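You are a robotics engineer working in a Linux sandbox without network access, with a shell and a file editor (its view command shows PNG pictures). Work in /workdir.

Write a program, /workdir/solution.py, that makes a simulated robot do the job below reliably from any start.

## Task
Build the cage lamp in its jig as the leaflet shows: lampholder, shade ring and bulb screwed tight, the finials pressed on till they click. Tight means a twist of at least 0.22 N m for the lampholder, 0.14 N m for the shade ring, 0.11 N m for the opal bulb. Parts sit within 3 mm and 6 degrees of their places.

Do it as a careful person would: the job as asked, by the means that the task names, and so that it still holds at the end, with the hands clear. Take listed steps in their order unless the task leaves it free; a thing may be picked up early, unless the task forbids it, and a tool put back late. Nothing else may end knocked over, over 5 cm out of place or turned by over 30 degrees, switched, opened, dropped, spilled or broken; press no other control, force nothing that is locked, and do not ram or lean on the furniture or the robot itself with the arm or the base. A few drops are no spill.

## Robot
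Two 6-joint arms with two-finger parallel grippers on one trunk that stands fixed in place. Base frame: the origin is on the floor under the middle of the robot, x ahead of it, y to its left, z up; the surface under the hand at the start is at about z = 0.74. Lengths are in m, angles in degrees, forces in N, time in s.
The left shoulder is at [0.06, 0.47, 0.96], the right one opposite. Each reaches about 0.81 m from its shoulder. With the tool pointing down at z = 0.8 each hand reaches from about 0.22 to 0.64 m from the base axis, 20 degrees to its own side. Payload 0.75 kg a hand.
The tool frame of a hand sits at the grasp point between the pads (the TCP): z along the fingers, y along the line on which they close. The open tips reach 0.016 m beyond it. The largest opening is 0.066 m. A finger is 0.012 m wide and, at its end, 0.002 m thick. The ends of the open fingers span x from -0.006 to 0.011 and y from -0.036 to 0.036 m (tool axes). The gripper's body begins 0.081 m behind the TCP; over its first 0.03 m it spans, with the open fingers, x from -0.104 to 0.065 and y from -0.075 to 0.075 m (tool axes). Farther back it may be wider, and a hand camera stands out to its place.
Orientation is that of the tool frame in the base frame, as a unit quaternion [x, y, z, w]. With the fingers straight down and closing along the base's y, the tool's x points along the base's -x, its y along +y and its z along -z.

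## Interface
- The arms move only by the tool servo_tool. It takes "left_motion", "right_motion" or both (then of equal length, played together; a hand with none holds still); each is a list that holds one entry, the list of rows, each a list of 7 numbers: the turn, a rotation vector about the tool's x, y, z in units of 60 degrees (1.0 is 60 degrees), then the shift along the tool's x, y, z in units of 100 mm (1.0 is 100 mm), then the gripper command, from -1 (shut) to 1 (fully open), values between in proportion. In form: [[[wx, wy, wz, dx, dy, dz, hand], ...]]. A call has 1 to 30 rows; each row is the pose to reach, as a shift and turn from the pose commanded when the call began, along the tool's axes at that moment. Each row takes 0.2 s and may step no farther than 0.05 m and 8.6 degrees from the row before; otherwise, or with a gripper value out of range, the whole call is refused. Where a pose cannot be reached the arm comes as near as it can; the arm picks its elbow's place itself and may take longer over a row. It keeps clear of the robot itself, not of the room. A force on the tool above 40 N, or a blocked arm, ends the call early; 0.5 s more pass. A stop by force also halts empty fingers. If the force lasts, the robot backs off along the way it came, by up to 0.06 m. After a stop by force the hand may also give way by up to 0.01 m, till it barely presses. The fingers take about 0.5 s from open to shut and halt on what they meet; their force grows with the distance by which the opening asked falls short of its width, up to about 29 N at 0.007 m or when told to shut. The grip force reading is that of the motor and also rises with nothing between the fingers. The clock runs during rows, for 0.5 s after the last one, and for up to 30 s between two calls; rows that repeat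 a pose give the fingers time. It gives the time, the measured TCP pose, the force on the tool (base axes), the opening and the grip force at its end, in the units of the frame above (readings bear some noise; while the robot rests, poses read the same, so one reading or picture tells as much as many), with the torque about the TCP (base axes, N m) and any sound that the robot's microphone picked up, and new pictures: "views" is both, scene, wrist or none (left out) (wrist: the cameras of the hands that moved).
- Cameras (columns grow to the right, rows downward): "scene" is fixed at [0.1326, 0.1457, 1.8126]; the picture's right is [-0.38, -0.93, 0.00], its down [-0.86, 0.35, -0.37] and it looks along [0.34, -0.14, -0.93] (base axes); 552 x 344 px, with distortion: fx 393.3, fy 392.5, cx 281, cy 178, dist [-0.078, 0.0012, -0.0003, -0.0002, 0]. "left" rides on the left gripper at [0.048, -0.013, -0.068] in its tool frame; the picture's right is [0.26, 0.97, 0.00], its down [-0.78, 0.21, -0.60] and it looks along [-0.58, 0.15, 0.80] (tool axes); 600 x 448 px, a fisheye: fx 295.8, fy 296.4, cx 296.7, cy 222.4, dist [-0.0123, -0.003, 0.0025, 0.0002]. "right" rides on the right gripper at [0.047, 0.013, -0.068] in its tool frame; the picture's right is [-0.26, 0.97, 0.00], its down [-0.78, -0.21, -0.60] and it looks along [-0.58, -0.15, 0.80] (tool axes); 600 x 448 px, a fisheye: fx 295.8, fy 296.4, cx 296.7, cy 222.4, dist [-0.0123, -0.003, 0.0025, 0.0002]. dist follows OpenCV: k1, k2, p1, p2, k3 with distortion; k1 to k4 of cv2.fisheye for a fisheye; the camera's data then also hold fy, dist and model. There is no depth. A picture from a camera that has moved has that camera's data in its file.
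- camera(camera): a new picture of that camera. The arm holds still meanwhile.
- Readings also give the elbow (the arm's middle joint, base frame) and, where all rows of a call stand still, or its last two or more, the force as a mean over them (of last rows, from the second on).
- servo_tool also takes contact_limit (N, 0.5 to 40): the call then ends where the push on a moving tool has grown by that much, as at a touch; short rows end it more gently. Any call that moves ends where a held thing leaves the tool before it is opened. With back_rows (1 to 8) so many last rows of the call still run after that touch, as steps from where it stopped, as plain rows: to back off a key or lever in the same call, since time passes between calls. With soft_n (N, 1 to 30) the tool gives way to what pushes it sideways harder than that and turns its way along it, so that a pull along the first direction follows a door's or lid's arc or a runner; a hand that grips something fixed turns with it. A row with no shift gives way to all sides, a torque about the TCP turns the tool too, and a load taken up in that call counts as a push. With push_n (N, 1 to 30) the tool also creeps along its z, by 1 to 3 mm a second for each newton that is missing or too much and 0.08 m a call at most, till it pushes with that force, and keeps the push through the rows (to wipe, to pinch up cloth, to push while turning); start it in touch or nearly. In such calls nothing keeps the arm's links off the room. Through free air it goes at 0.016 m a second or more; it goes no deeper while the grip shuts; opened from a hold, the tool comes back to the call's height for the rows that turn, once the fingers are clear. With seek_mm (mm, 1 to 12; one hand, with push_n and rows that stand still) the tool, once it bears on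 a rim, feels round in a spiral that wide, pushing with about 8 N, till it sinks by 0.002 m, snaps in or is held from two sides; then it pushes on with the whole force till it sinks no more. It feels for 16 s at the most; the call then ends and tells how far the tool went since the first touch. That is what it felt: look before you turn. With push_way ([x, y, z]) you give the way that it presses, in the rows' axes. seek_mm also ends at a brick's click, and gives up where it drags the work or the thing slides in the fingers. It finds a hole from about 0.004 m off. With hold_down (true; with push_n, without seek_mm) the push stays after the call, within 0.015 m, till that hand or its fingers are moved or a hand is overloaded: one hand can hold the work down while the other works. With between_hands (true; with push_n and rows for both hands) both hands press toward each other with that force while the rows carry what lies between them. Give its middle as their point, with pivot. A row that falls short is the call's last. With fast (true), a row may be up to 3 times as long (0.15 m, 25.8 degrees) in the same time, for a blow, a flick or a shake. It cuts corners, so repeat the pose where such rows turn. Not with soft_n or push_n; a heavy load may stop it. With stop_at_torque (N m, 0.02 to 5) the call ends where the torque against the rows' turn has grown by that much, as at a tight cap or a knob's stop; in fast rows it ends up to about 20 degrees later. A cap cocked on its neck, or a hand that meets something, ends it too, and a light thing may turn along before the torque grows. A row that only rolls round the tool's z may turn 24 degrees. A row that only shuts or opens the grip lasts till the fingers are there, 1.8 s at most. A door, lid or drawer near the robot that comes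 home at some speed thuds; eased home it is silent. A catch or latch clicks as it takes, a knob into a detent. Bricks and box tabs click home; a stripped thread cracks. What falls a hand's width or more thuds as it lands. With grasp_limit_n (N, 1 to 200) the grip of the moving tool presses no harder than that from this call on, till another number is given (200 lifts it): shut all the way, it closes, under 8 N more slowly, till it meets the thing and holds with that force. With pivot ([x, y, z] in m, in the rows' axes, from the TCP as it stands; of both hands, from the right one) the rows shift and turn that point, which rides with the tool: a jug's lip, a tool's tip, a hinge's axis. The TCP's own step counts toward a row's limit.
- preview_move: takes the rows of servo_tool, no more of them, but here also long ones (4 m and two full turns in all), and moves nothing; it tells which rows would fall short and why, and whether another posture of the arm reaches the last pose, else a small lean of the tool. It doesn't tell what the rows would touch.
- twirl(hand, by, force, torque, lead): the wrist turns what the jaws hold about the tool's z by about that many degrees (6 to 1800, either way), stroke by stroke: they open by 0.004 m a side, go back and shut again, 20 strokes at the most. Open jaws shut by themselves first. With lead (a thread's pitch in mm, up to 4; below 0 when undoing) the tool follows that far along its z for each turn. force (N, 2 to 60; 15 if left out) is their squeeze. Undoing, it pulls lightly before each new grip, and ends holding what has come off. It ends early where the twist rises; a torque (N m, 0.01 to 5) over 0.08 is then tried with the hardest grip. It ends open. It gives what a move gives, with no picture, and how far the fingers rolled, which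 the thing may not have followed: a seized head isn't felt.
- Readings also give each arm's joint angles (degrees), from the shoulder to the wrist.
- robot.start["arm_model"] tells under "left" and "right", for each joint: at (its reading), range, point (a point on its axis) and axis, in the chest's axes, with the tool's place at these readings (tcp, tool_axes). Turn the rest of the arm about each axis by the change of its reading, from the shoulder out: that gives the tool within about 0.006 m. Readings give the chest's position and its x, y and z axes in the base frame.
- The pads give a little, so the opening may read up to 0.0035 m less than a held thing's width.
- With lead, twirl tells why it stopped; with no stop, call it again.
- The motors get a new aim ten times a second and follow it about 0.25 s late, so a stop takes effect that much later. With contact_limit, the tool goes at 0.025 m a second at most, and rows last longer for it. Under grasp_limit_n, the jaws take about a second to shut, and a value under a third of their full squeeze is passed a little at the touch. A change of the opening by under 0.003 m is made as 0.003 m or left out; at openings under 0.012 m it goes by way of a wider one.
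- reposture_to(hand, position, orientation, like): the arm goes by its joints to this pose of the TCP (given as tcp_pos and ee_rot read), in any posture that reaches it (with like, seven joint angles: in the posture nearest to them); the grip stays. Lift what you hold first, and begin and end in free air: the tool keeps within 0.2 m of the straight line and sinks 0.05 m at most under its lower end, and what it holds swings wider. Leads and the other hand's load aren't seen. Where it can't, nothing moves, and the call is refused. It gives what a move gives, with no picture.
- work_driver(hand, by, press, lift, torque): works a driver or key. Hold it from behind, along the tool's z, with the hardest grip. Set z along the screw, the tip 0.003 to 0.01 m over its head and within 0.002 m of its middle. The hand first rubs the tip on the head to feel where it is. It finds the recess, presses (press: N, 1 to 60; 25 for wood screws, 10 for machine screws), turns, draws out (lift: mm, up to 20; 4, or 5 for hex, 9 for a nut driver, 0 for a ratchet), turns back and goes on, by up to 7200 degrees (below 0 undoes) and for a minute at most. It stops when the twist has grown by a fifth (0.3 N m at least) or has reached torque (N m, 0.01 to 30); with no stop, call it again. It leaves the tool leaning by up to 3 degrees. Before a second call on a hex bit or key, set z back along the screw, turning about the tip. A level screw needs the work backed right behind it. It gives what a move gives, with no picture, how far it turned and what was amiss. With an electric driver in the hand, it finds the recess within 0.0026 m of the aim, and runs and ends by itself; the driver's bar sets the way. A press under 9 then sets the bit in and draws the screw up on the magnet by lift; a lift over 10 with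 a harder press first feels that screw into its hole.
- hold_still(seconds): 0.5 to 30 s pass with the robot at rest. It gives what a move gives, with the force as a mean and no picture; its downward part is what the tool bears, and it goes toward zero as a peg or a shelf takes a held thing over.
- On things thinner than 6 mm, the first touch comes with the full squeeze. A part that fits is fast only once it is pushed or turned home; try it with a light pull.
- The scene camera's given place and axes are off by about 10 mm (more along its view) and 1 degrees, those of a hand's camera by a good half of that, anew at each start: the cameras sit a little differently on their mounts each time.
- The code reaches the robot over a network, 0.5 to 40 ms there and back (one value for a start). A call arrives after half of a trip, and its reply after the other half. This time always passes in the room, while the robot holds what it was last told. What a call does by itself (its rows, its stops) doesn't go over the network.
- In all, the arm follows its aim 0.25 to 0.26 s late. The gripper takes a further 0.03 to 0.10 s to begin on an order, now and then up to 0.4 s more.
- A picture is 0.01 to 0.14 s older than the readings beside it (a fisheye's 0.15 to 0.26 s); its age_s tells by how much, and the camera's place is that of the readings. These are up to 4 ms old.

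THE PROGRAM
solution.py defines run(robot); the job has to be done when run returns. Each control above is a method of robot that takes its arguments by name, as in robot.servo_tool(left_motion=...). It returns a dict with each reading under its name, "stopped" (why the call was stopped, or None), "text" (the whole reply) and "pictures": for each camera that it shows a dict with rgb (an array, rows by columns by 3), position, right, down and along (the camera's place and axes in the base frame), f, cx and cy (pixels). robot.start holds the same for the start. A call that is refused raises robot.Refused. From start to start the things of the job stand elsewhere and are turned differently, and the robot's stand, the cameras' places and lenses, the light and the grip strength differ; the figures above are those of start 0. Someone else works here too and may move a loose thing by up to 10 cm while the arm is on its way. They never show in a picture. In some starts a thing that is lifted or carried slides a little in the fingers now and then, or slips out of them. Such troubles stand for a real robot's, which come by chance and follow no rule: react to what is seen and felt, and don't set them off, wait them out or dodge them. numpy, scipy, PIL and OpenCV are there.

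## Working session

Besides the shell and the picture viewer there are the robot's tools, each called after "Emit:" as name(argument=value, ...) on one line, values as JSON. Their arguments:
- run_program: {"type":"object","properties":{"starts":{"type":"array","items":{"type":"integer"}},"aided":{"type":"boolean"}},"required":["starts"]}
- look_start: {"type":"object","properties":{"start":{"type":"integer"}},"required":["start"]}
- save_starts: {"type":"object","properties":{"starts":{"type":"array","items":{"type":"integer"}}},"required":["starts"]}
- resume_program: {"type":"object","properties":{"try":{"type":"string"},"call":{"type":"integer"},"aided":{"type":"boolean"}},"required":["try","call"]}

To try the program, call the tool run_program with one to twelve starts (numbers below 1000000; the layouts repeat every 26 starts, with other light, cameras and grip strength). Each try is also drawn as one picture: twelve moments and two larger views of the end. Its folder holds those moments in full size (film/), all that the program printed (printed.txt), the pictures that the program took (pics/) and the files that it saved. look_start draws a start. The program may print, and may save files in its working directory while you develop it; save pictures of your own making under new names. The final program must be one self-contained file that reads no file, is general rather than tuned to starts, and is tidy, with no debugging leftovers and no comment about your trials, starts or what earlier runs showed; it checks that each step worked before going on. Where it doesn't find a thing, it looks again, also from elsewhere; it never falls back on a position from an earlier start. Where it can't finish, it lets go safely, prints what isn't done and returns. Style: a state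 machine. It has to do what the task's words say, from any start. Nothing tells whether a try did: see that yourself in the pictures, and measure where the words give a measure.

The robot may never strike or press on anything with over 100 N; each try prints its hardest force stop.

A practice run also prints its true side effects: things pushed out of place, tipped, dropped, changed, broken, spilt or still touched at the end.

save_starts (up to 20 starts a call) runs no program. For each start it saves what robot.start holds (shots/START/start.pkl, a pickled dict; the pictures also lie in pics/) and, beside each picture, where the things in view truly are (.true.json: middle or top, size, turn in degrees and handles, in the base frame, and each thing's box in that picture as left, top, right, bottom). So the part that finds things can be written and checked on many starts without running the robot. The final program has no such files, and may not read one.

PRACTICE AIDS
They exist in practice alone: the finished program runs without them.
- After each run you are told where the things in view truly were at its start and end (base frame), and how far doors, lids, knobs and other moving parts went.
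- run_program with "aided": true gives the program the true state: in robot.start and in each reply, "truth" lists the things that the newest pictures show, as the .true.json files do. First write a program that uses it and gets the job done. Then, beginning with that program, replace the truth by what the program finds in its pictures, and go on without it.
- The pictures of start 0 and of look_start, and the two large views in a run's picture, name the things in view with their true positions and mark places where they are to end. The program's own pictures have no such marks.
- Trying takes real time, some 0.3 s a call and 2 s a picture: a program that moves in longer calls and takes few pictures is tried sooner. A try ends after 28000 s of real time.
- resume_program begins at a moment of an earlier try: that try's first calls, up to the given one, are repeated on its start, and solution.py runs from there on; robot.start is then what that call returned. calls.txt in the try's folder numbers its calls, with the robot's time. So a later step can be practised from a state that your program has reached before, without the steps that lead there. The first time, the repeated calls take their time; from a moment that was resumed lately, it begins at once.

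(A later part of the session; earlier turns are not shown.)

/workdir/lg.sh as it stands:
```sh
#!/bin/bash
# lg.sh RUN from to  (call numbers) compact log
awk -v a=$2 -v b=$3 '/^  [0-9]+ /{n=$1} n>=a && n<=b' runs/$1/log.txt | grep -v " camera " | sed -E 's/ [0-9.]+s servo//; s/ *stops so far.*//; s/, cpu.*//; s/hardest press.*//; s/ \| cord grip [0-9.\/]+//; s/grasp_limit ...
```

```bash
cd /workdir; cat src/j_cell.py
```

```text
# -------------------------------------------------------------------- cell

# Poses of a hand over the table: x, distance to its own side, z, and inward yaw and lean.
SURVEY = [(0.44, 0.42, 1.06, -5, -8), (0.42, 0.52, 1.04, 80, 10), (0.5, 0.39, 1.04, 50, -20), (0.46, 0.24, 1.07, 20, 0),
          (0.42, 0.25, 1.04, -25, -25), (0.38, 0.10, 1.04, -70, -12), (0.29, 0.14, 1.04, 5, -5), (0.42, 0.06, 1.03, 45, 25)]
PARK = (0.27, 0.42, 1.07, 20, 0)
STEM = ("cord grip", "hub", "lampholder", "shade ring", "bulb")


def posture(side, x, y, z, yaw, lean):
    s = SIDES[side]
    return backward(side, pose([x, -s * y, z], tool_axes(s * rad(yaw), rad(lean))))


class Cell:
    """The robot and what it knows of the things on the table."""

    def __init__(self, robot):
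        self.robot, self.things, self.heard = robot, [], ""
        self.floor, self.sway = 0.96, np.eye(4)
        self.arms = [Arm(self, side) for side in SIDES]
        for arm in self.arms:
            arm.read(robot.start)
            arm.linkage.mount = inverse(told_pose(robot.start, arm.side)) @ told_camera(robot.start["pictures"][arm.side])

    def call(self, name, **arguments):
        reply = getattr(self.robot, name)(**arguments)
        for arm in self.arms:
            arm.read(reply)
        self.heard += reply["text"]
        return reply

    def look(self, arm):
        return View(arm, self.robot.camera(camera=arm.side)["pictures"][arm.side])

    def named(self, name):
        return [thing for thing in self.things if thing.name == name]

    @property
    def jig(self):
        return self.named("jig")[0]

    @property
    def fitted(self):
        return self.named("jig") + [thing for thing in self.things if thing.seat]

    @property
    def holder(self):
        return next((arm for arm in self.arms if arm.load), None)

    def spheres(self, without=()):
        return np.vstack([BODY] + [thing.spheres() for thing in self.things if thing not in without])

    def lift_for(self, thing):
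        """How far a thing has to rise to come free."""
        for seat in seats_for(thing.name, self.fitted):
            off = apply(inverse(seat.place), thing.place[:3, 3])
            if norm(off[:2]) < 0.015:
                return max(seat.entry + HOVER - off[2], 0.003)
        return LIFT

    def free_spots(self, radius):
        """Clear places on the table that both hands reach, best first."""
        spots = apply(self.jig.place, np.stack(np.meshgrid(np.arange(-0.19, 0.12, 0.02), np.arange(-0.3, 0.4, 0.02), 0), -1).reshape(-1, 3))
        room = cKDTree(self.spheres()[:, :2]).query(spots[:, :2])[0] - radius
        reach = np.max([norm(spots[:, :2] - shoulder(side)[:2], axis=1) for side in SIDES], 0)
        costs = np.maximum(reach, 0.58) - np.minimum(room, 0.07) - 0.7 * np.minimum(norm(spots - self.jig.place[:3, 3], axis=1), 0.2)
        return [pose(spots[k]) for k in np.argsort(costs) if room[k] > 0.03 and spots[k, 0] > SLAB[0] + 0.1]

    def path_to(self, arm, goal, margin=0.022):
        without = [own.load for own in self.arms]
        return route(arm, goal, Obstacles(np.vstack([self.spheres(without), arm.other.spheres()]), self.floor), margin)

    def go(self, arm, goal, then=()):
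        """Takes an arm to a posture. The other arm makes room for that and for the postures to follow."""
        other, idle = arm.other, posture(arm.other.side, *PARK)
        movable = not other.load and travel(other.q, idle) > 0.03
        crowded = Obstacles(other.spheres(), 0).gaps(arm.spheres(np.array([goal, *then]))).min() < 0.02
        path = None if crowded and movable else self.path_to(arm, goal)
        if path is None and movable:
            self.go_alone(other, idle)
        self.go_alone(arm, goal, path)

    def go_alone(self, arm, goal, path=None):
        for margin in (0.022, 0.008, 0.002):
            path = self.path_to(arm, goal, margin) if path is None else path
        if path is None:
            arm.troubles.append(goal)
            raise Setback(f"no path was found for the {arm.side} arm")
        arm.follow(path, 0.035 if arm.load else 0.045)
        arm.arrive(goal)

    def lay_down(self, arm):
        """Lowers the load to the table just as it hangs in the fingers, and lets it go."""
        thing, clutter = arm.load, Obstacles(self.spheres([arm.load]), 0)
        drop = (arm.spheres() @ [0, 0, 1, -1]).min() - TABLE
        for spot, yaw in product(self.free_spots(0.03)[::3], SIXTHS):
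            tool = shifted(turned(arm.tool, yaw * UP, thing.middle), np.r_[spot[:2, 3] - thing.middle[:2], -drop])
            postures = arm.linkage.joints(np.array([raised(tool, 0.02), tool, arm.before(tool)]))
            if arm.strain(postures).max() < 2 and clutter.gaps(arm.spheres(postures)).min() > 0.015:
                self.go(arm, postures[0])
                arm.slide(tool)
                return arm.let_go(arm.held)
        raise Setback(f"there is no room to put the {thing.name} down")

    def watch(self, arm, points, spared=NOTHING, **wishes):
        """Views of the points by an empty hand that keeps clear of the spared spheres: one, or none."""
        screens = np.vstack([self.spheres(), arm.other.spheres(loaded=False)])
        for _, goal in viewpoints(arm, points, Obstacles(np.vstack([screens, spared])), screens, **wishes)[:4]:
            with suppress(Stopped):
                if travel(goal, arm.q) < 0.001:
                    if arm.opening < OPEN:
                        arm.move_fingers(OPEN)
                    return [self.look(arm)]
                path = self.path_to(arm, goal)
                if path is not None:
                    arm.opening = OPEN
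                    self.go_alone(arm, goal, path)
                    return [self.look(arm)]
        return []

    def measure(self, guesses, views, drift=0.001, landmarks=()):
        return Fit(guesses, views, lambda thing: self.spheres([thing]), drift, landmarks)

    def sway_lamp(self, sway):
        for thing in self.fitted[1:]:
            thing.place = sway @ inverse(self.sway) @ thing.place
        self.sway = sway

    def gauge(self, ways, views):
        """Measures things, each within its ways, against the jig and the lamp's stem, which may sway a little."""
        self.sway_lamp(np.eye(4))
        jig, stem = self.jig, [thing for thing in self.fitted if thing.name in STEM]
        guesses = [Guess([thing], ways[thing]) for thing in ways] + [Guess([jig])]
        if stem:
            guesses.append(Guess(stem, np.hstack([swings(stem[0], jig.middle, np.eye(3), (0.4, 0.4, 1)), freedom(0.0003)])))
        fit = self.measure(guesses, views, 0.0016, [jig] + stem)
        self.sway_lamp(guesses[-1].move)
        return fit

    def pins_for(self, carry):
        """The ribs whose pins take the carried part."""
        return self.named("rib") if carry.thing.name == "hoop" else [carry.seat.base] * (carry.thing.name == "finial")

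    def gauge_load(self, carry, views, doubt):
        """Measures how a part sits in the fingers, and where the pins stand that take it."""
        arm, thing, ribs = carry.arm, carry.thing, self.pins_for(carry)
        fit = self.gauge({thing: doubt * arm.slack(), **{rib: seated(rib) for rib in ribs}}, views)
        if fit.support[thing] < LIKELY:
            raise Setback(f"the {thing.name} is not seen in the hand")
        for rib in ribs:
            rib.place = fit.places[rib]
        arm.take(thing, inverse(arm.tool) @ fit.places[thing])
        if thing.name == "hoop":
            carry.aim_at_pins(ribs)

    def perch(self, thing, seat_place, rims, views):
        """Puts a part where the views show it best: on its seat, or caught on a rim over it. Returns the support."""
        found = []
        for height in (0, *rims):
            thing.place = seat_place @ pose(height * UP)
            fit = self.gauge({thing: seated(thing)}, views)
            found.append((fit.support[thing], fit.places[thing]))
        support, thing.place = max(found, key=lambda fit: fit[0])
        return support

    def chart(self, views, near=None):
        """A chart of the whole table, or of its part near a point."""
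        corners = apply(self.jig.place, oblong(-0.25, 0.33, -0.66, 0.66, 0))[:, :2]
        low, high = corners.min(0), corners.max(0)
        return Chart(views, low, high) if near is None else Chart(views, *(np.clip(near[:2], low, high) + [[-0.2], [0.2]]))

    def candidates(self, name, chart, levels, most, ways):
        """Poses for a kind of thing that is not placed yet, each with its support, best first."""
        spheres, stands = self.spheres(), self.named("racks") + [self.jig]
        taken, under = cKDTree(self.spheres(stands)[:, :2]), cKDTree(np.vstack([t.spheres()[:, :2] for t in stands]))

        def allowed(point):
            on_stand = under.query(point[:2])[0] < (0.008 if point[2] < TABLE + 0.005 else 0.006 + shape_of(name).radius / 2)
            return taken.query(point[:2])[0] > 0.008 and on_stand == (point[2] > TABLE + 0.005)

        found = [max((try_guess(name, guess, ways, chart.views, spheres) for guess in group), key=lambda fit: fit[0])
                 for group in chart.guesses(name, levels, most, allowed)]
        return sorted(found, key=lambda fit: -fit[0] * (0.85 + 0.15 * fit[1][2, 2]))

    def adopt(self, name, found, count=1, least=SURE):
        """Adds things at the best of the found poses that are sure enough and apart."""
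        for support, place in found:
            thing = Thing(name, place)
            if (support > least and len(self.named(name)) < count
                    and all(norm(thing.middle - like.middle) > 0.014 for like in self.named(name))):
                self.things.append(thing)

    def look_round(self, point):
        """Views of the table about a point, from above and from several sides."""
        points = np.r_[point[:2], TABLE + 0.02] + np.vstack([ring(0.04, 0, 6), ring(0.1, 0, 12)])
        spared = balls(-120, 120, -120, 120, 0, 100, 50) + np.r_[point[:2], TABLE, 0]
        arm, views = min(self.arms, key=lambda arm: norm(shoulder(arm.side) - point)), []
        for _ in range(3):
            views += self.watch(arm, points, spared, far=0.24, dip=rad(55), beside=views)
        return views

    def find_more(self, name, views, near=None):
        """Looks for one more thing of a kind: near a point, or all over the table and then closer
        at doubtful places. Tells whether it was found."""
        count = len(self.named(name)) + 1
        found = self.candidates(name, self.chart(views, near), [0, 0.012, 0.024], 6, resting(name, 0.004)) if views else []
        self.adopt(name, found, count)
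        doubtful = [place[:3, 3] for _, place in found[:2] if near is None]
        return len(self.named(name)) == count or any(self.find_more(name, self.look_round(spot), spot) for spot in doubtful)

    def scan(self, rise=0.0):
        """Views of the whole table from both hands."""
        left, right = self.arms
        views = []
        for arm, stops in ((right, SURVEY[::-1]), (left, SURVEY)):
            for x, y, z, yaw, lean in stops:
                goal = posture(arm.side, x, y, z + rise, yaw, lean + 200 * rise)
                if Obstacles(self.spheres()).gaps(arm.spheres(goal)).min() > 0.02:
                    with suppress(Setback):
                        self.go(arm, goal)
                        views.append(self.look(arm))
        return views

    def take_stock(self, views):
        """Calibrates the arms on views of the whole table, and finds the jig, the racks, the leaflet and the parts."""
        calibrate(views, 0.002, 20)
        calibrate(views, 0.0015, 6)
        self.adopt("jig", sorted((try_guess("jig", guess, freedom(0.004, spin=1.5), views, NOTHING)
                                  for guess in Chart(views, (0.25, -0.4), (0.7, 0.7)).jig_guesses()), key=lambda fit: -fit[0]))
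        if not self.things:
            raise Setback("the jig was not found")
        jig, racks = self.jig, Thing("racks", self.jig.place)
        calibrate(views, 0.00125, 3, [apply(jig.place, corners.reshape(-1, 3) / 1000) for corners in RAISED])
        racks.place = self.measure([Guess([racks], freedom(0.002, spin=0.7))], views).places[racks]
        jig.place = try_guess("jig", racks.place, freedom(0.001), views, NOTHING)[1]
        self.things.append(racks)
        chart, home = self.chart(views), racks.place
        self.adopt("leaflet", self.candidates("leaflet", chart, [0], 2, freedom(0.012, 1, 2)), least=0)
        self.adopt("rib", [try_guess("rib", home @ t, freedom(0.002, 1, 2, 0.001), views, self.spheres()) for t in RIB_HOMES], 6, LIKELY)
        self.adopt("cord grip", [try_guess("cord grip", home @ GRIP_HOME, freedom(0.002, 1, 5), views, self.spheres())], 1, LIKELY)
        self.adopt("bulb", [try_guess("bulb", home @ BULB_HOME, freedom(0.002, 2, lift=0.002), views, self.spheres())])
        for name, height in (("hub", 0), ("hoop", 0.012), ("collar", 0), ("shade ring", 0.024), ("sleeve", 0), ("bulb", 0),
                             ("lampholder", 0.024), ("finial", 0)):
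            if not self.named(name):
                self.adopt(name, self.candidates(name, chart, [height], 2 + 4 * KIT[name] // 3, resting(name, 0.004)), KIT[name])
        self.floor = TABLE
        for name in (KIT - Counter(thing.name for thing in self.things)).elements():
            self.find_more(name, views)
```

```bash
cd /workdir; cat src/k_job.py
```

```text
# ------------------------------------------------------------ state machine

class Job:
    """Each state is a method that does one piece of the work and returns the next state."""

    PATIENCE = 8

    def __init__(self, robot, cell=None):
        self.cell = cell or Cell(robot)
        self.carries, self.tidied, self.setbacks = [], [], Counter()
        self.wanted, self.turner, self.lost, self.goes = next(iter(ASSEMBLY)), None, False, 0

    def run(self, state):
        while state:
            state = self.step(state)

    def step(self, state):
        try:
            return state()
        except (Setback, self.cell.robot.Refused) as setback:
            print(f"{state.__name__}: {setback}")
            self.setbacks[len(self.cell.fitted)] += 1
            self.lost = isinstance(setback, Lost)
            return self.recover if self.failures < self.PATIENCE + 3 else self.finish

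    @property
    def failures(self):
        """How often the present step has gone wrong."""
        return self.setbacks[len(self.cell.fitted)]

    @property
    def carry(self):
        return self.carries[0]

    def survey(self):
        """Looks over the table."""
        cell = self.cell
        for arm in cell.arms:
            arm.take_aim()
        cell.take_stock(cell.scan(0.004 * self.failures))
        return self.tidy

    def tidy(self):
        """Moves parts away from the jig that the growing lamp would put out of reach."""
        cell, order = self.cell, list(ASSEMBLY)
        lamp = finished_lamp(cell.jig)
        for thing in cell.things:
            if (thing.name in order[order.index(self.wanted) + 1:] and not thing.seat and thing not in self.tidied
                    and norm((thing.middle - cell.jig.middle)[:2]) < 0.19):
                self.tidied.append(thing)
                earlier = order[:order.index(thing.name)]
                gone = [thing] + [other for other in cell.things if other.name in earlier]
                obstacles = Obstacles(np.vstack([cell.spheres(gone)] + [part.spheres() for part in lamp if part.name in earlier]))
                if min(thing.grips.costs_at(arm, thing.place, LIFT, obstacles).min() for arm in cell.arms) > 1.8:
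                    self.carries = next(Carrier(cell, [thing]).aside(), [])
                    if self.carries:
                        return self.fetch
        return self.choose

    def choose(self):
        """Picks the leaflet's next step and plans its carries."""
        cell, self.carries, self.turner = self.cell, [], None
        if self.failures >= self.PATIENCE:
            return self.finish
        for self.wanted in ASSEMBLY:
            seats = seats_for(self.wanted, cell.fitted)
            if seats:
                loose = [thing for thing in cell.named(self.wanted) if not thing.seat]
                if not loose:
                    return self.search_table
                self.carries = Carrier(cell, loose).plan(seats[0])
                if not self.carries:
                    raise Setback(f"no way was found to carry the {self.wanted}")
                return self.fetch
        return self.finish

    def fetch(self):
        """Brings the hand in front of the thing and looks whether it is still there."""
        cell, carry = self.cell, self.carry
        arm, thing, tool = carry.arm, carry.thing, carry.thing.place @ carry.hold
        arm.opening = opening_for(carry.width)
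        cell.go(arm, arm.joints(arm.before(tool)), arm.joints([tool, raised(tool, cell.lift_for(thing))]))
        if arm.other.load:
            ways = arm.other.slack() * (1 + min(self.failures, 2) / 2)
            fit = cell.measure([Guess([thing], ways)], [cell.look(arm), cell.look(arm.other)], 0.0016)
        else:
            fit = cell.measure([Guess([thing], resting(thing.name, 0.002))], [cell.look(arm)])
        if fit.support[thing] < LIKELY:
            raise Lost(f"the {thing.name} is not where it was")
        thing.place = shifted(fit.places[thing], fit.drifts[0])
        return self.grasp

    def grasp(self):
        """Closes the fingers on the thing and lifts it, or takes it over from the other hand."""
        cell, carry = self.cell, self.carry
        arm, thing, place, giver = carry.arm, carry.thing, carry.thing.place, carry.arm.other
        if giver.load:
            giver.grip = inverse(giver.tool) @ place
        arm.settle(place @ carry.hold, thing.middle, 0.0015, 0.002)
        arm.move_fingers(0)
        cell.heard = ""
        if not max(carry.width - 0.005, 0.002) < arm.width < carry.width + 0.003:
            raise Lost(f"the fingers missed the {thing.name}")
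        off, lift = inverse(place @ carry.hold) @ arm.tool, cell.lift_for(thing)
        arm.take(thing, inverse(carry.hold @ pose(off[:3, 3] * [1, 0, 1], rot(1, rotvec(off[:3, :3])[1]))))
        if giver.load:
            giver.let_go(giver.held)
        else:
            arm.slide(raised(arm.tool, lift))
        return self.bring

    def bring(self):
        """Carries the thing to a point over its seat, or to where the other hand takes it."""
        cell, carry, arm = self.cell, self.carry, self.carry.arm
        if len(self.carries) > 1:
            cell.go(arm, arm.joints(carry.tool(0)))
            self.carries.pop(0)
            return self.fetch
        cell.go(arm, arm.joints(carry.tool(carry.seat.entry + HOVER)), arm.joints([carry.tool(0), arm.before(carry.tool(0))]))
        return self.align if carry.seat.base else self.set_down

    def set_down(self):
        """Leaves the thing on the table."""
        carry = self.carry
        carry.arm.slide(carry.tool(-0.003), 0.008)
        carry.arm.let_go(carry.width)
        carry.thing.place = carry.goal
        return self.tidy

    def align(self):
        """Measures the held part against the lamp, from its own hand and from the other one."""
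        cell, carry, arm = self.cell, self.carry, self.carry.arm
        spared = arm.spheres(arm.joints([carry.tool(0), arm.before(carry.tool(0))]), OPEN).reshape(-1, 4)
        views = [cell.look(arm)]
        for _ in range(1 + (self.failures > 0)):
            views += cell.watch(arm.other, carry.landmarks(cell.pins_for(carry)), spared, beside=views)
        cell.gauge_load(carry, views, 1 + min(self.failures, 3) / 2)
        self.goes = 0
        return self.probe if carry.thing.name in LIGHT else self.insert

    def insert(self):
        """Lowers a firmly held part past each rim on its way and onto its seat, by feel."""
        carry, name = self.carry, self.carry.thing.name
        for rim in carry.seat.rims:
            for go in range(6):
                if not carry.past(rim):
                    carry.try_rim(rim, go, self.failures)
            if not carry.past(rim):
                raise Setback(f"the {name} did not go in")
        if not carry.sink_to(THREADS[name].travel if name in THREADS else 0):
            raise Setback(f"the {name} did not go all the way down")
        return self.screw if name in THREADS else self.release

    def probe(self):
        """Has one go at the seat with a part that may swing in the fingers."""
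        carry = self.carry
        carry.try_rim(carry.seat.entry, self.goes, self.failures)
        self.goes += 1
        if not carry.past(carry.seat.entry):
            return self.back_off
        return self.press if carry.thing.name == "finial" else self.lower

    def lower(self):
        """Lowers that part all the way, and looks whether it has gone in or has only swung aside."""
        cell, carry = self.cell, self.carry
        for step in (0.009, 0.013):
            carry.ease_down(step)
            cell.gauge_load(carry, [cell.look(arm) for arm in cell.arms], 1.3)
            if carry.offset > 0.004 or not carry.past(carry.seat.entry):
                break
            if carry.height < 0.003:
                return self.release
        return self.back_off

    def back_off(self):
        """Lifts the part after a miss, so that it springs back in the pads, and measures it anew."""
        cell, carry = self.cell, self.carry
        carry.withdraw()
        if self.goes > 3:
            raise Setback(f"the {carry.thing.name} did not go in")
        cell.gauge_load(carry, [cell.look(arm) for arm in cell.arms], 1.3)
        return self.probe

    def press(self):
        """Presses the finial down, harder each time, until it is heard to click."""
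        carry = self.carry
        for force in (12, 20, 27, 33):
            with suppress(Stopped):
                carry.arm.press(force)
            if "snap" in self.cell.heard or "click" in self.cell.heard:
                return self.leave
        raise Setback("the finial did not click")

    def screw(self):
        """Leaves the part on its thread and takes the best grip for turning."""
        cell, carry = self.cell, self.carry
        self.turner = turner = Turner(cell, carry.thing, carry.seat, self.turner.turns if self.turner else 0.0)
        if carry.arm.load:
            carry.arm.let_go(carry.width)
        carry.thing.place, arm = turner.place, turner.arm
        arm.opening = opening_for(turner.width)
        cell.go(arm, arm.joints(arm.before(turner.tool(0))), arm.joints(turner.sweep(0, turner.steps)))
        arm.slide(turner.tool(0))
        return self.tighten

    def tighten(self):
        """Gives the part one more stroke; it has to get tight after about the turns that its thread has."""
        turner, thing = self.turner, self.carry.thing
        if not turner.stroke():
            if turner.turns > turner.thread.turns + 3:
                raise Lost(f"the {thing.name} does not get tight")
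            return self.tighten
        if turner.turns < turner.thread.turns - 1.5:
            raise Setback(f"the {thing.name} jams on its thread")
        return self.leave

    def leave(self):
        """Lets go of a part that is fast."""
        hand, carry = self.turner or self.carry, self.carries.pop()
        carry.thing.seat, carry.thing.place = carry.seat, carry.seat.place
        hand.arm.let_go(hand.width)
        return self.choose

    def release(self):
        """Leaves the part on its seat."""
        self.carry.arm.let_go(self.carry.width)
        return self.verify

    def verify(self):
        """Looks whether the part sits on its seat; if it seems not to, looks again from elsewhere."""
        cell, carry, thing = self.cell, self.carry, self.carry.thing
        views = [cell.look(arm) for arm in cell.arms]
        for arm in (*cell.arms, None):
            if cell.perch(thing, carry.goal, carry.seat.rims, views) > LIKELY and carry.height < 0.004:
                thing.seat, thing.place = carry.seat, thing.place if thing.name in LIGHT else carry.seat.place
                return self.choose
            if arm:
                views = views[-2:] + cell.watch(arm, carry.landmarks(), beside=views[-1:])
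        raise Lost(f"the {thing.name} is not on its seat")

    def recover(self):
        """Frees the hands from whatever they met, and goes on with what they still hold."""
        cell = self.cell
        if not self.carries:
            return self.choose if cell.things else self.survey
        for arm in cell.arms:
            if arm.emptied:
                arm.load, self.lost = None, True
        carry, arm = self.carry, (self.turner or self.carry).arm
        if not arm.load and norm(arm.tool[:3, 3] - carry.thing.middle) < carry.thing.shape.radius + 0.02:
            arm.troubles.append(arm.q)
            arm.let_go(carry.width)
        if not cell.holder:
            return self.search if self.lost else self.screw if self.turner else self.choose
        if carry.at_seat and arm.load:
            carry.withdraw()
        return self.replan if self.failures > 1 else self.bring if arm.load else self.fetch

    def replan(self):
        """Finds another way with the held part: to its seat, or to the table, from where it is taken anew."""
        cell, arm, name = self.cell, self.cell.holder, self.carry.thing.name
        arm.troubles.append(arm.q)
        carrier = Carrier(cell, [arm.load])
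        onward = name == self.wanted and self.failures < self.PATIENCE and (self.failures % 3 or name in PEGS)
        plan = onward and carrier.plan(seats_for(name, cell.fitted)[0]) or next(carrier.aside(), None)
        if plan:
            self.carries = plan
            return self.bring
        cell.lay_down(arm)
        return self.search

    def search(self):
        """Looks for a lost part: on the lamp if it was there, and on the table around its last place."""
        cell, carry, thing = self.cell, self.carry, self.carry.thing
        point = thing.middle
        if carry.at_seat:
            views = [view for arm in cell.arms for view in cell.watch(arm, carry.landmarks())]
            if cell.perch(thing, carry.goal, carry.seat.rims, views) > SURE:
                return self.choose
        cell.things.remove(thing)
        self.carries = []
        cell.find_more(thing.name, cell.look_round(point), point)
        return self.tidy

    def search_table(self):
        """Looks all over the table for the part that is wanted next."""
        if not self.cell.find_more(self.wanted, self.cell.scan(0.04 + 0.004 * self.failures)):
            raise Setback(f"no {self.wanted} was found")
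        return self.choose

    def finish(self):
        """Clears the hands and tells what is not done."""
        cell = self.cell
        for arm in cell.arms:
            with suppress(Setback, cell.robot.Refused):
                if arm.load:
                    cell.lay_down(arm)
                cell.go(arm, posture(arm.side, *PARK))
        undone = KIT - Counter(thing.name for thing in cell.fitted)
        print("Not fitted: " + ", ".join(f"{count} x {name}" for name, count in undone.items()) if undone else "The lamp is built.")


def run(robot):
    job = Job(robot)
    job.run(job.survey)
```

```bash
cd /workdir; cat exp/rec.py; ./lg.sh 018_start47 70 100 170
```

```text
# ---- dev recorder (not part of the final program)
import re as _re, pickle as _pk, os as _os, glob as _gl, json as _js, time as _tm, traceback as _tb
np.set_printoptions(linewidth=200, suppress=True, precision=2)
_R = dict(state='', n=0, last=0, t=0.0, robot=None, job=None, reply=None, fits=0, index=[], log=None, truth=None)
class _Pickler(_pk.Pickler):
    def persistent_id(s, o):
        if isinstance(o, type) and globals().get(o.__name__) is o: return ('c', o.__name__)
        if o is _R['robot'] and o is not None: return ('r',)
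class _Unpickler(_pk.Unpickler):
    def persistent_load(s, p): return globals()[p[1]] if p[0] == 'c' else _R['robot']
def _dump(o, f):
    with open(f, 'wb') as h: _Pickler(h, 4).dump(o)
def _load(f):
    with open(f, 'rb') as h: return _Unpickler(h).load()
View.__getstate__ = lambda s: {k: v for k, v in s.__dict__.items() if k not in ('rgb', 'free', 'tint')}
def _vset(s, d): s.__dict__.update(d); s.rgb = np.asarray(s.picture['rgb'], np.float32)
View.__setstate__ = _vset
def _log(*a):
    if _R['log']: print(*a, file=_R['log'], flush=True)
def _f(v, k=1, d=1): return '[' + ' '.join('%.*f' % (d, x * k) for x in np.ravel(v)) + ']'
def _rel(job, arm):
    if not job.carries: return ''
    c = job.carry
    if c.arm is not arm: return ''
    try:
        t = (inverse(c.goal) @ arm.load.place) if arm.load else inverse(c.thing.place @ c.hold) @ arm.tool
        if arm.load: return 'seat' + _f(arm.load.place[:3, 3] - c.goal[:3, 3], 1e3) + _f(np.degrees(c.goal[:3, :3] @ rotvec(t[:3, :3])))
        return 'hold' + _f(t[:3, 3], 1e3) + _f(np.degrees(rotvec(t[:3, :3])))
    except Exception as e: return repr(e)
class _Robot:
    def __init__(s, r): s.r = r; s.start = r.start; s.Refused = r.Refused
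    def __getattr__(s, name):
        f = getattr(s.r, name)
        def call(**k):
            r = f(**k); _R['n'] += 1
            if 'time_s' in r: _R.update(last=_R['n'], t=r['time_s'], reply=r)
            if r.get('truth'): _R['truth'] = r['truth']
            _R['pending'] = (name, k, r)
            if name == 'camera': _log('  %d camera %s' % (_R['n'], k.get('camera')))
            return r
        return call
_call0 = Cell.call
def _call(s, name, **k):
    r = _call0(s, name, **k)
    sides = [a for a in s.arms if a.side + '_motion' in k or k.get('hand') == a.side]
    extra = ' '.join(l for l in r['text'].splitlines() if not l.startswith(('left_', 'right_', 'chest', 'time')))
    for a in sides or s.arms:
        _log('  %d %.1fs %s %s%s %s %s w%.1f F%s T%s %s %s' % (_R['n'], r['time_s'], name[:5], a.side[0], len(k[a.side + '_motion'][0]) if a.side + '_motion' in k else '',
             ''.join('%s=%s ' % (x, y) for x, y in k.items() if x not in ('left_motion', 'right_motion', 'hand', 'position', 'orientation', 'like')), _rel(_R['job'], a), a.width * 1e3, _f(a.force, 1, 0), _f(a.torque, 1, 2), r['stopped'] or '', _re.sub(r"\w+ joints allow a turn[^]]*]", "", extra)[:300]))
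    job = _R['job']
    if job.carries and job.carry.thing.name in _R['cfg'].get('extra', ()) and _R['state'] in ('insert', 'press', 'probe', 'lower') and name == 'servo_tool':
        arms = [job.carry.arm.other] + [job.carry.arm] * (job.carry.thing.name == 'hoop')
        _dump(dict(cell=s, carry=job.carry, views=[s.look(a) for a in arms]), 'fit/%04d_x.pkl' % _R['last'])
    return r
Cell.call = _call
_measure0 = Cell.measure
def _measure(s, guesses, views, *a, **k):
    fit = _measure0(s, guesses, views, *a, **k); _R['fits'] += 1
    name = 'fit/%04d_%d_%s.pkl' % (_R['n'], _R['fits'], guesses[0].things[0].name.replace(' ', ''))
    if len(views) < 8: _dump(dict(cell=s, guesses=[(t, g.ways) for g in guesses for t in g.things], groups=guesses, views=views, places=[fit.places[t] for g in guesses for t in g.things], drifts=fit.drifts, truth=_R['truth']), name)
    _log('  FIT', name[4:-4], len(views), ' | '.join(' '.join('%s %.2f/%d' % (t.name, fit.support[t], fit.seen[t]) for t in g.things) + (' d%s%s' % (_f(fit.places[g.things[0]][:3, 3] - g.things[0].place[:3, 3], 1e3), _f(np.degrees(rotvec(g.move[:3, :3])))) if g.ways.size else '')
         for g in guesses), 'drift', _f(fit.drifts, 1e3))
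    return fit
Cell.measure = _measure
_SKIPPED = ('lampholder', 'sleeve', 'shade ring', 'bulb')
for _n in _SKIPPED: SHAPES['x' + _n] = SHAPES[_n]
def _probe(cell):
    open('/workdir/probe.pkl', 'w').close(); out = []; chance = np.random.default_rng(0)
    while len(out) < 260:
        arm = cell.arms[len(out) % 2]; g = SIDES[arm.side]
        a = pose([.40, -g * chance.uniform(-.2, .3), chance.choice([.76, .8, .9, 1.0, 1.1, 1.2])], tool_axes(chance.uniform(-np.pi, np.pi), chance.uniform(-.7, .9)))
        b = shifted(a, [-.36, 0, 0]); q = backward(arm.side, np.array([between(a, b, x) for x in np.linspace(0, 1, 6)]))
        if not np.isfinite(arm.strain(q)).all() or np.ptp(q, axis=0).max() > 1.5: continue
        o = inverse(forward(arm.side, arm.aim))
        rows = [np.r_[rotvec((o @ t)[:3, :3]) / rad(60), (o @ t)[:3, 3] / .1, 1].tolist() for t in [between(a, b, x) for x in np.linspace(0, 1, 25)]]
        try: text = cell.robot.r.preview_move(**{arm.side + '_motion': [rows]})['text']
        except Exception as e: text = repr(e)
        out.append((arm.side, a, b, text))
    _pk.dump(out, open('/workdir/probe.pkl', 'wb'))
_step0 = Job.step
def _step(s, state):
    what = s.carry.thing.name if s.carries else ''
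    name = 'ck/%04d_%02d_%s.pkl' % (_R['last'], len(_R['index']) % 100, state.__name__)
    _dump((s, state.__name__), name)
    r = _R['reply']; _R['index'].append((_os.path.abspath(name), state.__name__, _R['last'], _R['t'], np.r_[r['left_tcp_pos'], r['right_tcp_pos'], r['left_width'], r['right_width']]))
    _pk.dump(_R['index'], open('ck/index.pkl', 'wb'))
    _log('%s %s (call %d, %.0fs, cpu %.0f) wall %s' % (state.__name__.upper(), what, _R['last'], _R['t'], _tm.process_time(), _os.popen('date +%T').read().strip())); _R['state'] = state.__name__
    if _R['cfg'].get('skip') and state.__name__ == 'choose' and len(s.cell.fitted) == 4:
        for n in _SKIPPED:
            for t in s.cell.named(n): t.name = 'x' + n
            seat = seats_for(n, s.cell.fitted)[0]; t = Thing(n, seat.place); t.seat = seat
            if n == 'lampholder':
                for a in s.cell.arms: s.cell.go_alone(a, posture(a.side, *PARK))
            s.cell.things.append(t)
    if state.__name__ == 'tidy' and _R['cfg'].get('probe') and not _os.path.exists('/workdir/probe.pkl'): _probe(s.cell)
    stop = _R['cfg'].get('stop')
    if stop and state.__name__ == stop[0] and (len(stop) < 2 or what == stop[1]) and (len(stop) < 3 or sum(t.name == what and t.seat is not None for t in s.cell.things) >= stop[2]): return None
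    nxt = _step0(s, state)
    if state.__name__ in ('choose', 'tidy') and s.carries and nxt and nxt.__name__ == 'fetch':
        _log('  PLAN', ' + '.join('%s %s cost %.1f lean %d>%d' % (k.thing.name, k.arm.side, k.cost, np.degrees(np.arccos(-.99999*(k.thing.place @ k.hold)[2, 2])), np.degrees(np.arccos(-.99999*(k.goal @ k.hold)[2, 2]))) for k in s.carries))
    return nxt
Job.step = _step
_learn0 = Arm.arrive
def _learn(s, goal):
    with open('learn.pkl', 'ab') as h: _pk.dump((s.side, s.load.name if s.load else '', goal, s.q, s.middle, _R['n']), h)
    _learn0(s, goal)
Arm.arrive = _learn
_stock0 = Cell.take_stock
def _stock(s, views, *a, **k):
    _dump(dict(cell=s, views=views), 'survey%d.pkl' % _R['n']); _stock0(s, views, *a, **k)
    _log('  STOCK', ' '.join('%s%s' % (t.name, _f(t.middle, 1e3, 0)) for t in s.things))
Cell.take_stock = _stock
_setback0 = Setback.__init__
def _setback(s, *a): _setback0(s, *a); _log('  SETBACK', *a)
Setback.__init__ = _setback
def run(robot):
    for d in ('ck', 'fit'): _os.makedirs(d, exist_ok=True)
    r = _R['robot'] = _Robot(robot); _R['log'] = open('log.txt', 'w'); _R['reply'] = st = robot.start
    _R['cfg'] = cfg = _js.load(open('/workdir/cfg.json'))
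    if cfg.get('skip'): globals()['STEM'] = ('cord grip', 'hub')
    try:
        if st['time_s'] > 0.5:
            now = np.r_[st['left_tcp_pos'], st['right_tcp_pos'], st['left_width'], st['right_width']]
            rows = [row for f in sorted(_gl.glob('/workdir/runs/*/ck/index.pkl')) if cfg.get('try', '') in f for row in _pk.load(open(f, 'rb')) if row[1] in cfg.get('state', row[1])]
            row = min(rows, key=lambda row: round(norm(row[4] - now) * 1e3 + abs(row[3] - st['time_s']) * 0.1, 2))
            print('resume', row[0], row[3], st['time_s'], norm(row[4] - now)); _R.update(n=row[2], last=row[2], t=st['time_s'])
            job, state = _load(row[0]); _R['job'] = job
            for a in job.cell.arms: a.read(st)
            for k, v in Job(None, job.cell).__dict__.items(): job.__dict__.setdefault(k, v)
            job.run(getattr(job, cfg.get('enter', state)))
        else:
            job = _R['job'] = Job(r); job.run(job.survey)
    except Exception:
        _log(_tb.format_exc()); print(_tb.format_exc()[-700:])
    print('ended at call', _R['n'], 'time %.0f' % _R['t'], 'fitted', sum(t.seat is not None for t in _R['job'].cell.things))
  70 r8  seat[-1.5 -1.0 58.6][-0.1 0.5 -0.2] w53.1 F[0 1 -2] T[0.12 -0.20 0.00]  
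  71 r6  seat[-2.1 -1.1 46.4][-0.0 0.5 -0.2] w53.1 F[3 3 -3] T[0.23 -0.16 -0.03]  
  72 r12  seat[-0.2 0.2 0.5][0.2 -0.3 0.2] w53.1 F[-6 -7 -0] T[0.20 -0.15 0.02]  
RELEASE collar (call 72, 176s
  73 r1   hold[1.3 -0.3 -1.6][0.3 0.2 -0.1] w66.0 F[-7 -7 -1] T[0.20 -0.16 -0.03]  
  74 r10  hold[1.7 -0.8 -52.7][0.2 0.0 -0.4] w66.0 F[-6 -5 -1] T[-0.02 -0.08 0.05]  
VERIFY collar (call 74, 180s
  FIT 0076_8_collar 2 collar 0.91/227 d[0.4 -0.1 -0.1][0.1 -0.3 0.0] | jig 0.61/276 d[0.0 -0.0 0.0][0.2 0.0 -0.0] drift [0.4 0.5 0.5 -1.0 -0.2 0.5]
  FIT 0076_9_collar 2 collar 0.24/218 d[0.2 0.1 -2.0][-0.2 -0.3 0.0] | jig 0.52/354 d[0.0 0.0 0.0][0.1 -0.1 -0.2] drift [0.5 0.6 0.5 -0.3 0.1 -0.7]
  FIT 0076_10_collar 2 collar 0.20/228 d[-1.8 0.8 -3.7][2.4 0.3 0.0] | jig 0.52/354 d[0.0 0.0 0.0][0.1 -0.0 -0.1] drift [0.5 0.3 0.3 -0.4 0.1 -0.5]
CHOOSE collar (call 74, 180s
  PLAN hub right cost 2.8 lean 52>52
FETCH hub (call 74, 180s
  77 r15  hold[-30.9 -1.5 -40.0][0.1 0.4 -0.0] w47.0 F[-2 -1 -1] T[0.07 -0.03 -0.05]  
  FIT 0078_11_hub 1 hub 0.86/173 d[-1.2 -1.1 0.0][0.0 0.0 0.2] drift [-0.3 -0.3 -1.1]
GRASP hub (call 77, 185s
  79 r11  hold[2.5 -0.2 0.7][0.2 0.1 -0.1] w47.0 F[13 6 -4] T[-0.13 0.07 0.16]  
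  80 r4  hold[1.8 1.5 0.4][-0.2 0.1 -0.3] w47.0 F[6 4 -2] T[-0.11 0.01 0.09]  
  81 r4  hold[-0.2 0.4 0.2][0.1 -0.2 -0.2] w47.0 F[-0 -0 -3] T[0.12 -0.15 -0.16]  
  82 r1   hold[-0.3 0.3 0.1][-0.0 -0.2 -0.1] w29.7 F[2 0 -1] T[0.06 -0.05 -0.09]  
  83 r8  seat[123.9 -42.3 -31.2][-0.9 0.2 -44.5] w29.7 F[-7 -3 -2] T[0.00 -0.04 -0.05]  
BRING hub (call 83, 193s
  84 r19  seat[100.7 -35.2 -30.9][-4.2 1.3 -36.2] w29.7 F[-9 -5 2] T[-0.01 0.23 0.09] stopped in row 6 (right hand): the force on the tool passed its limit at 40 N (the r
  85 195.7s repos r  seat[100.2 -35.8 -32.2][-4.4 1.4 -36.4] w29.7 F[-2 -1 -3] T[0.01 -0.21 -0.12]
  SETBACK the right arm stopped in row 6 (right hand): the force on the tool passed its limit at 40 N (the readings are from after the stop); 
RECOVER hub (call 85, 196s
BRING hub (call 85, 196s
  86 r17  seat[-0.5 -2.8 56.6][-0.8 0.2 0.2] w29.7 F[-6 -4 -4] T[0.02 0.06 0.04]
ALIGN hub (call 86, 200s
  88 l16   w66.0 F[-5 8 0] T[-0.19 0.00 -0.05]
  89 l16   w66.0 F[2 -7 -2] T[0.05 0.01 0.11]
  FIT 0091_12_hub 3 hub 0.71/413 d[1.0 2.2 1.0][0.2 -0.0 3.8] | jig 0.60/288 d[-0.1 0.1 0.0][-0.1 -0.2 0.3] drift [-0.8 -1.0 -2.2 -0.3 0.5 -0.0 -0.3 0.5 -0.0]
INSERT hub (call 89, 208s
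  92 r8  seat[-0.6 -2.1 51.3][-0.7 0.2 -0.2] w29.7 F[11 6 -5] T[0.00 0.17 0.19]
  93 r4  seat[-0.7 -1.1 56.6][-0.4 0.0 0.1] w29.7 F[10 6 -4] T[-0.13 0.10 0.22]
  94 r4  seat[-0.5 -0.7 57.2][-0.2 -0.2 0.3] w29.7 F[8 5 -4] T[0.02 0.15 0.06]
  95 r7  seat[-0.6 -1.5 44.8][-0.4 -0.1 0.1] w29.7 F[-2 -1 -4] T[0.08 0.06 -0.06]
  96 r8  seat[1.2 0.1 39.3][0.3 -0.7 0.1] w29.7 F[1 0 -1] T[0.04 -0.19 -0.19]
  97 r18  seat[0.2 -1.1 38.1][0.2 -4.5 0.2] w29.7 F[-10 -6 1] T[0.01 -0.05 -0.07]
  98 r17  seat[0.0 -0.6 32.8][-0.5 -0.7 0.3] w29.7 F[-3 -1 -5] T[0.05 -0.15 -0.11]
  99 r10  seat[1.2 0.6 0.1][0.4 -0.1 -0.1] w29.7 F[-3 -2 -2] T[-0.01 0.06 -0.08]
RELEASE hub (call 99, 228s
  100 r1   hold[1.6 1.4 -0.9][2.9 -0.0 2.4] w46.7 F[-2 -2 -1] T[0.03 0.12 0.04]
```

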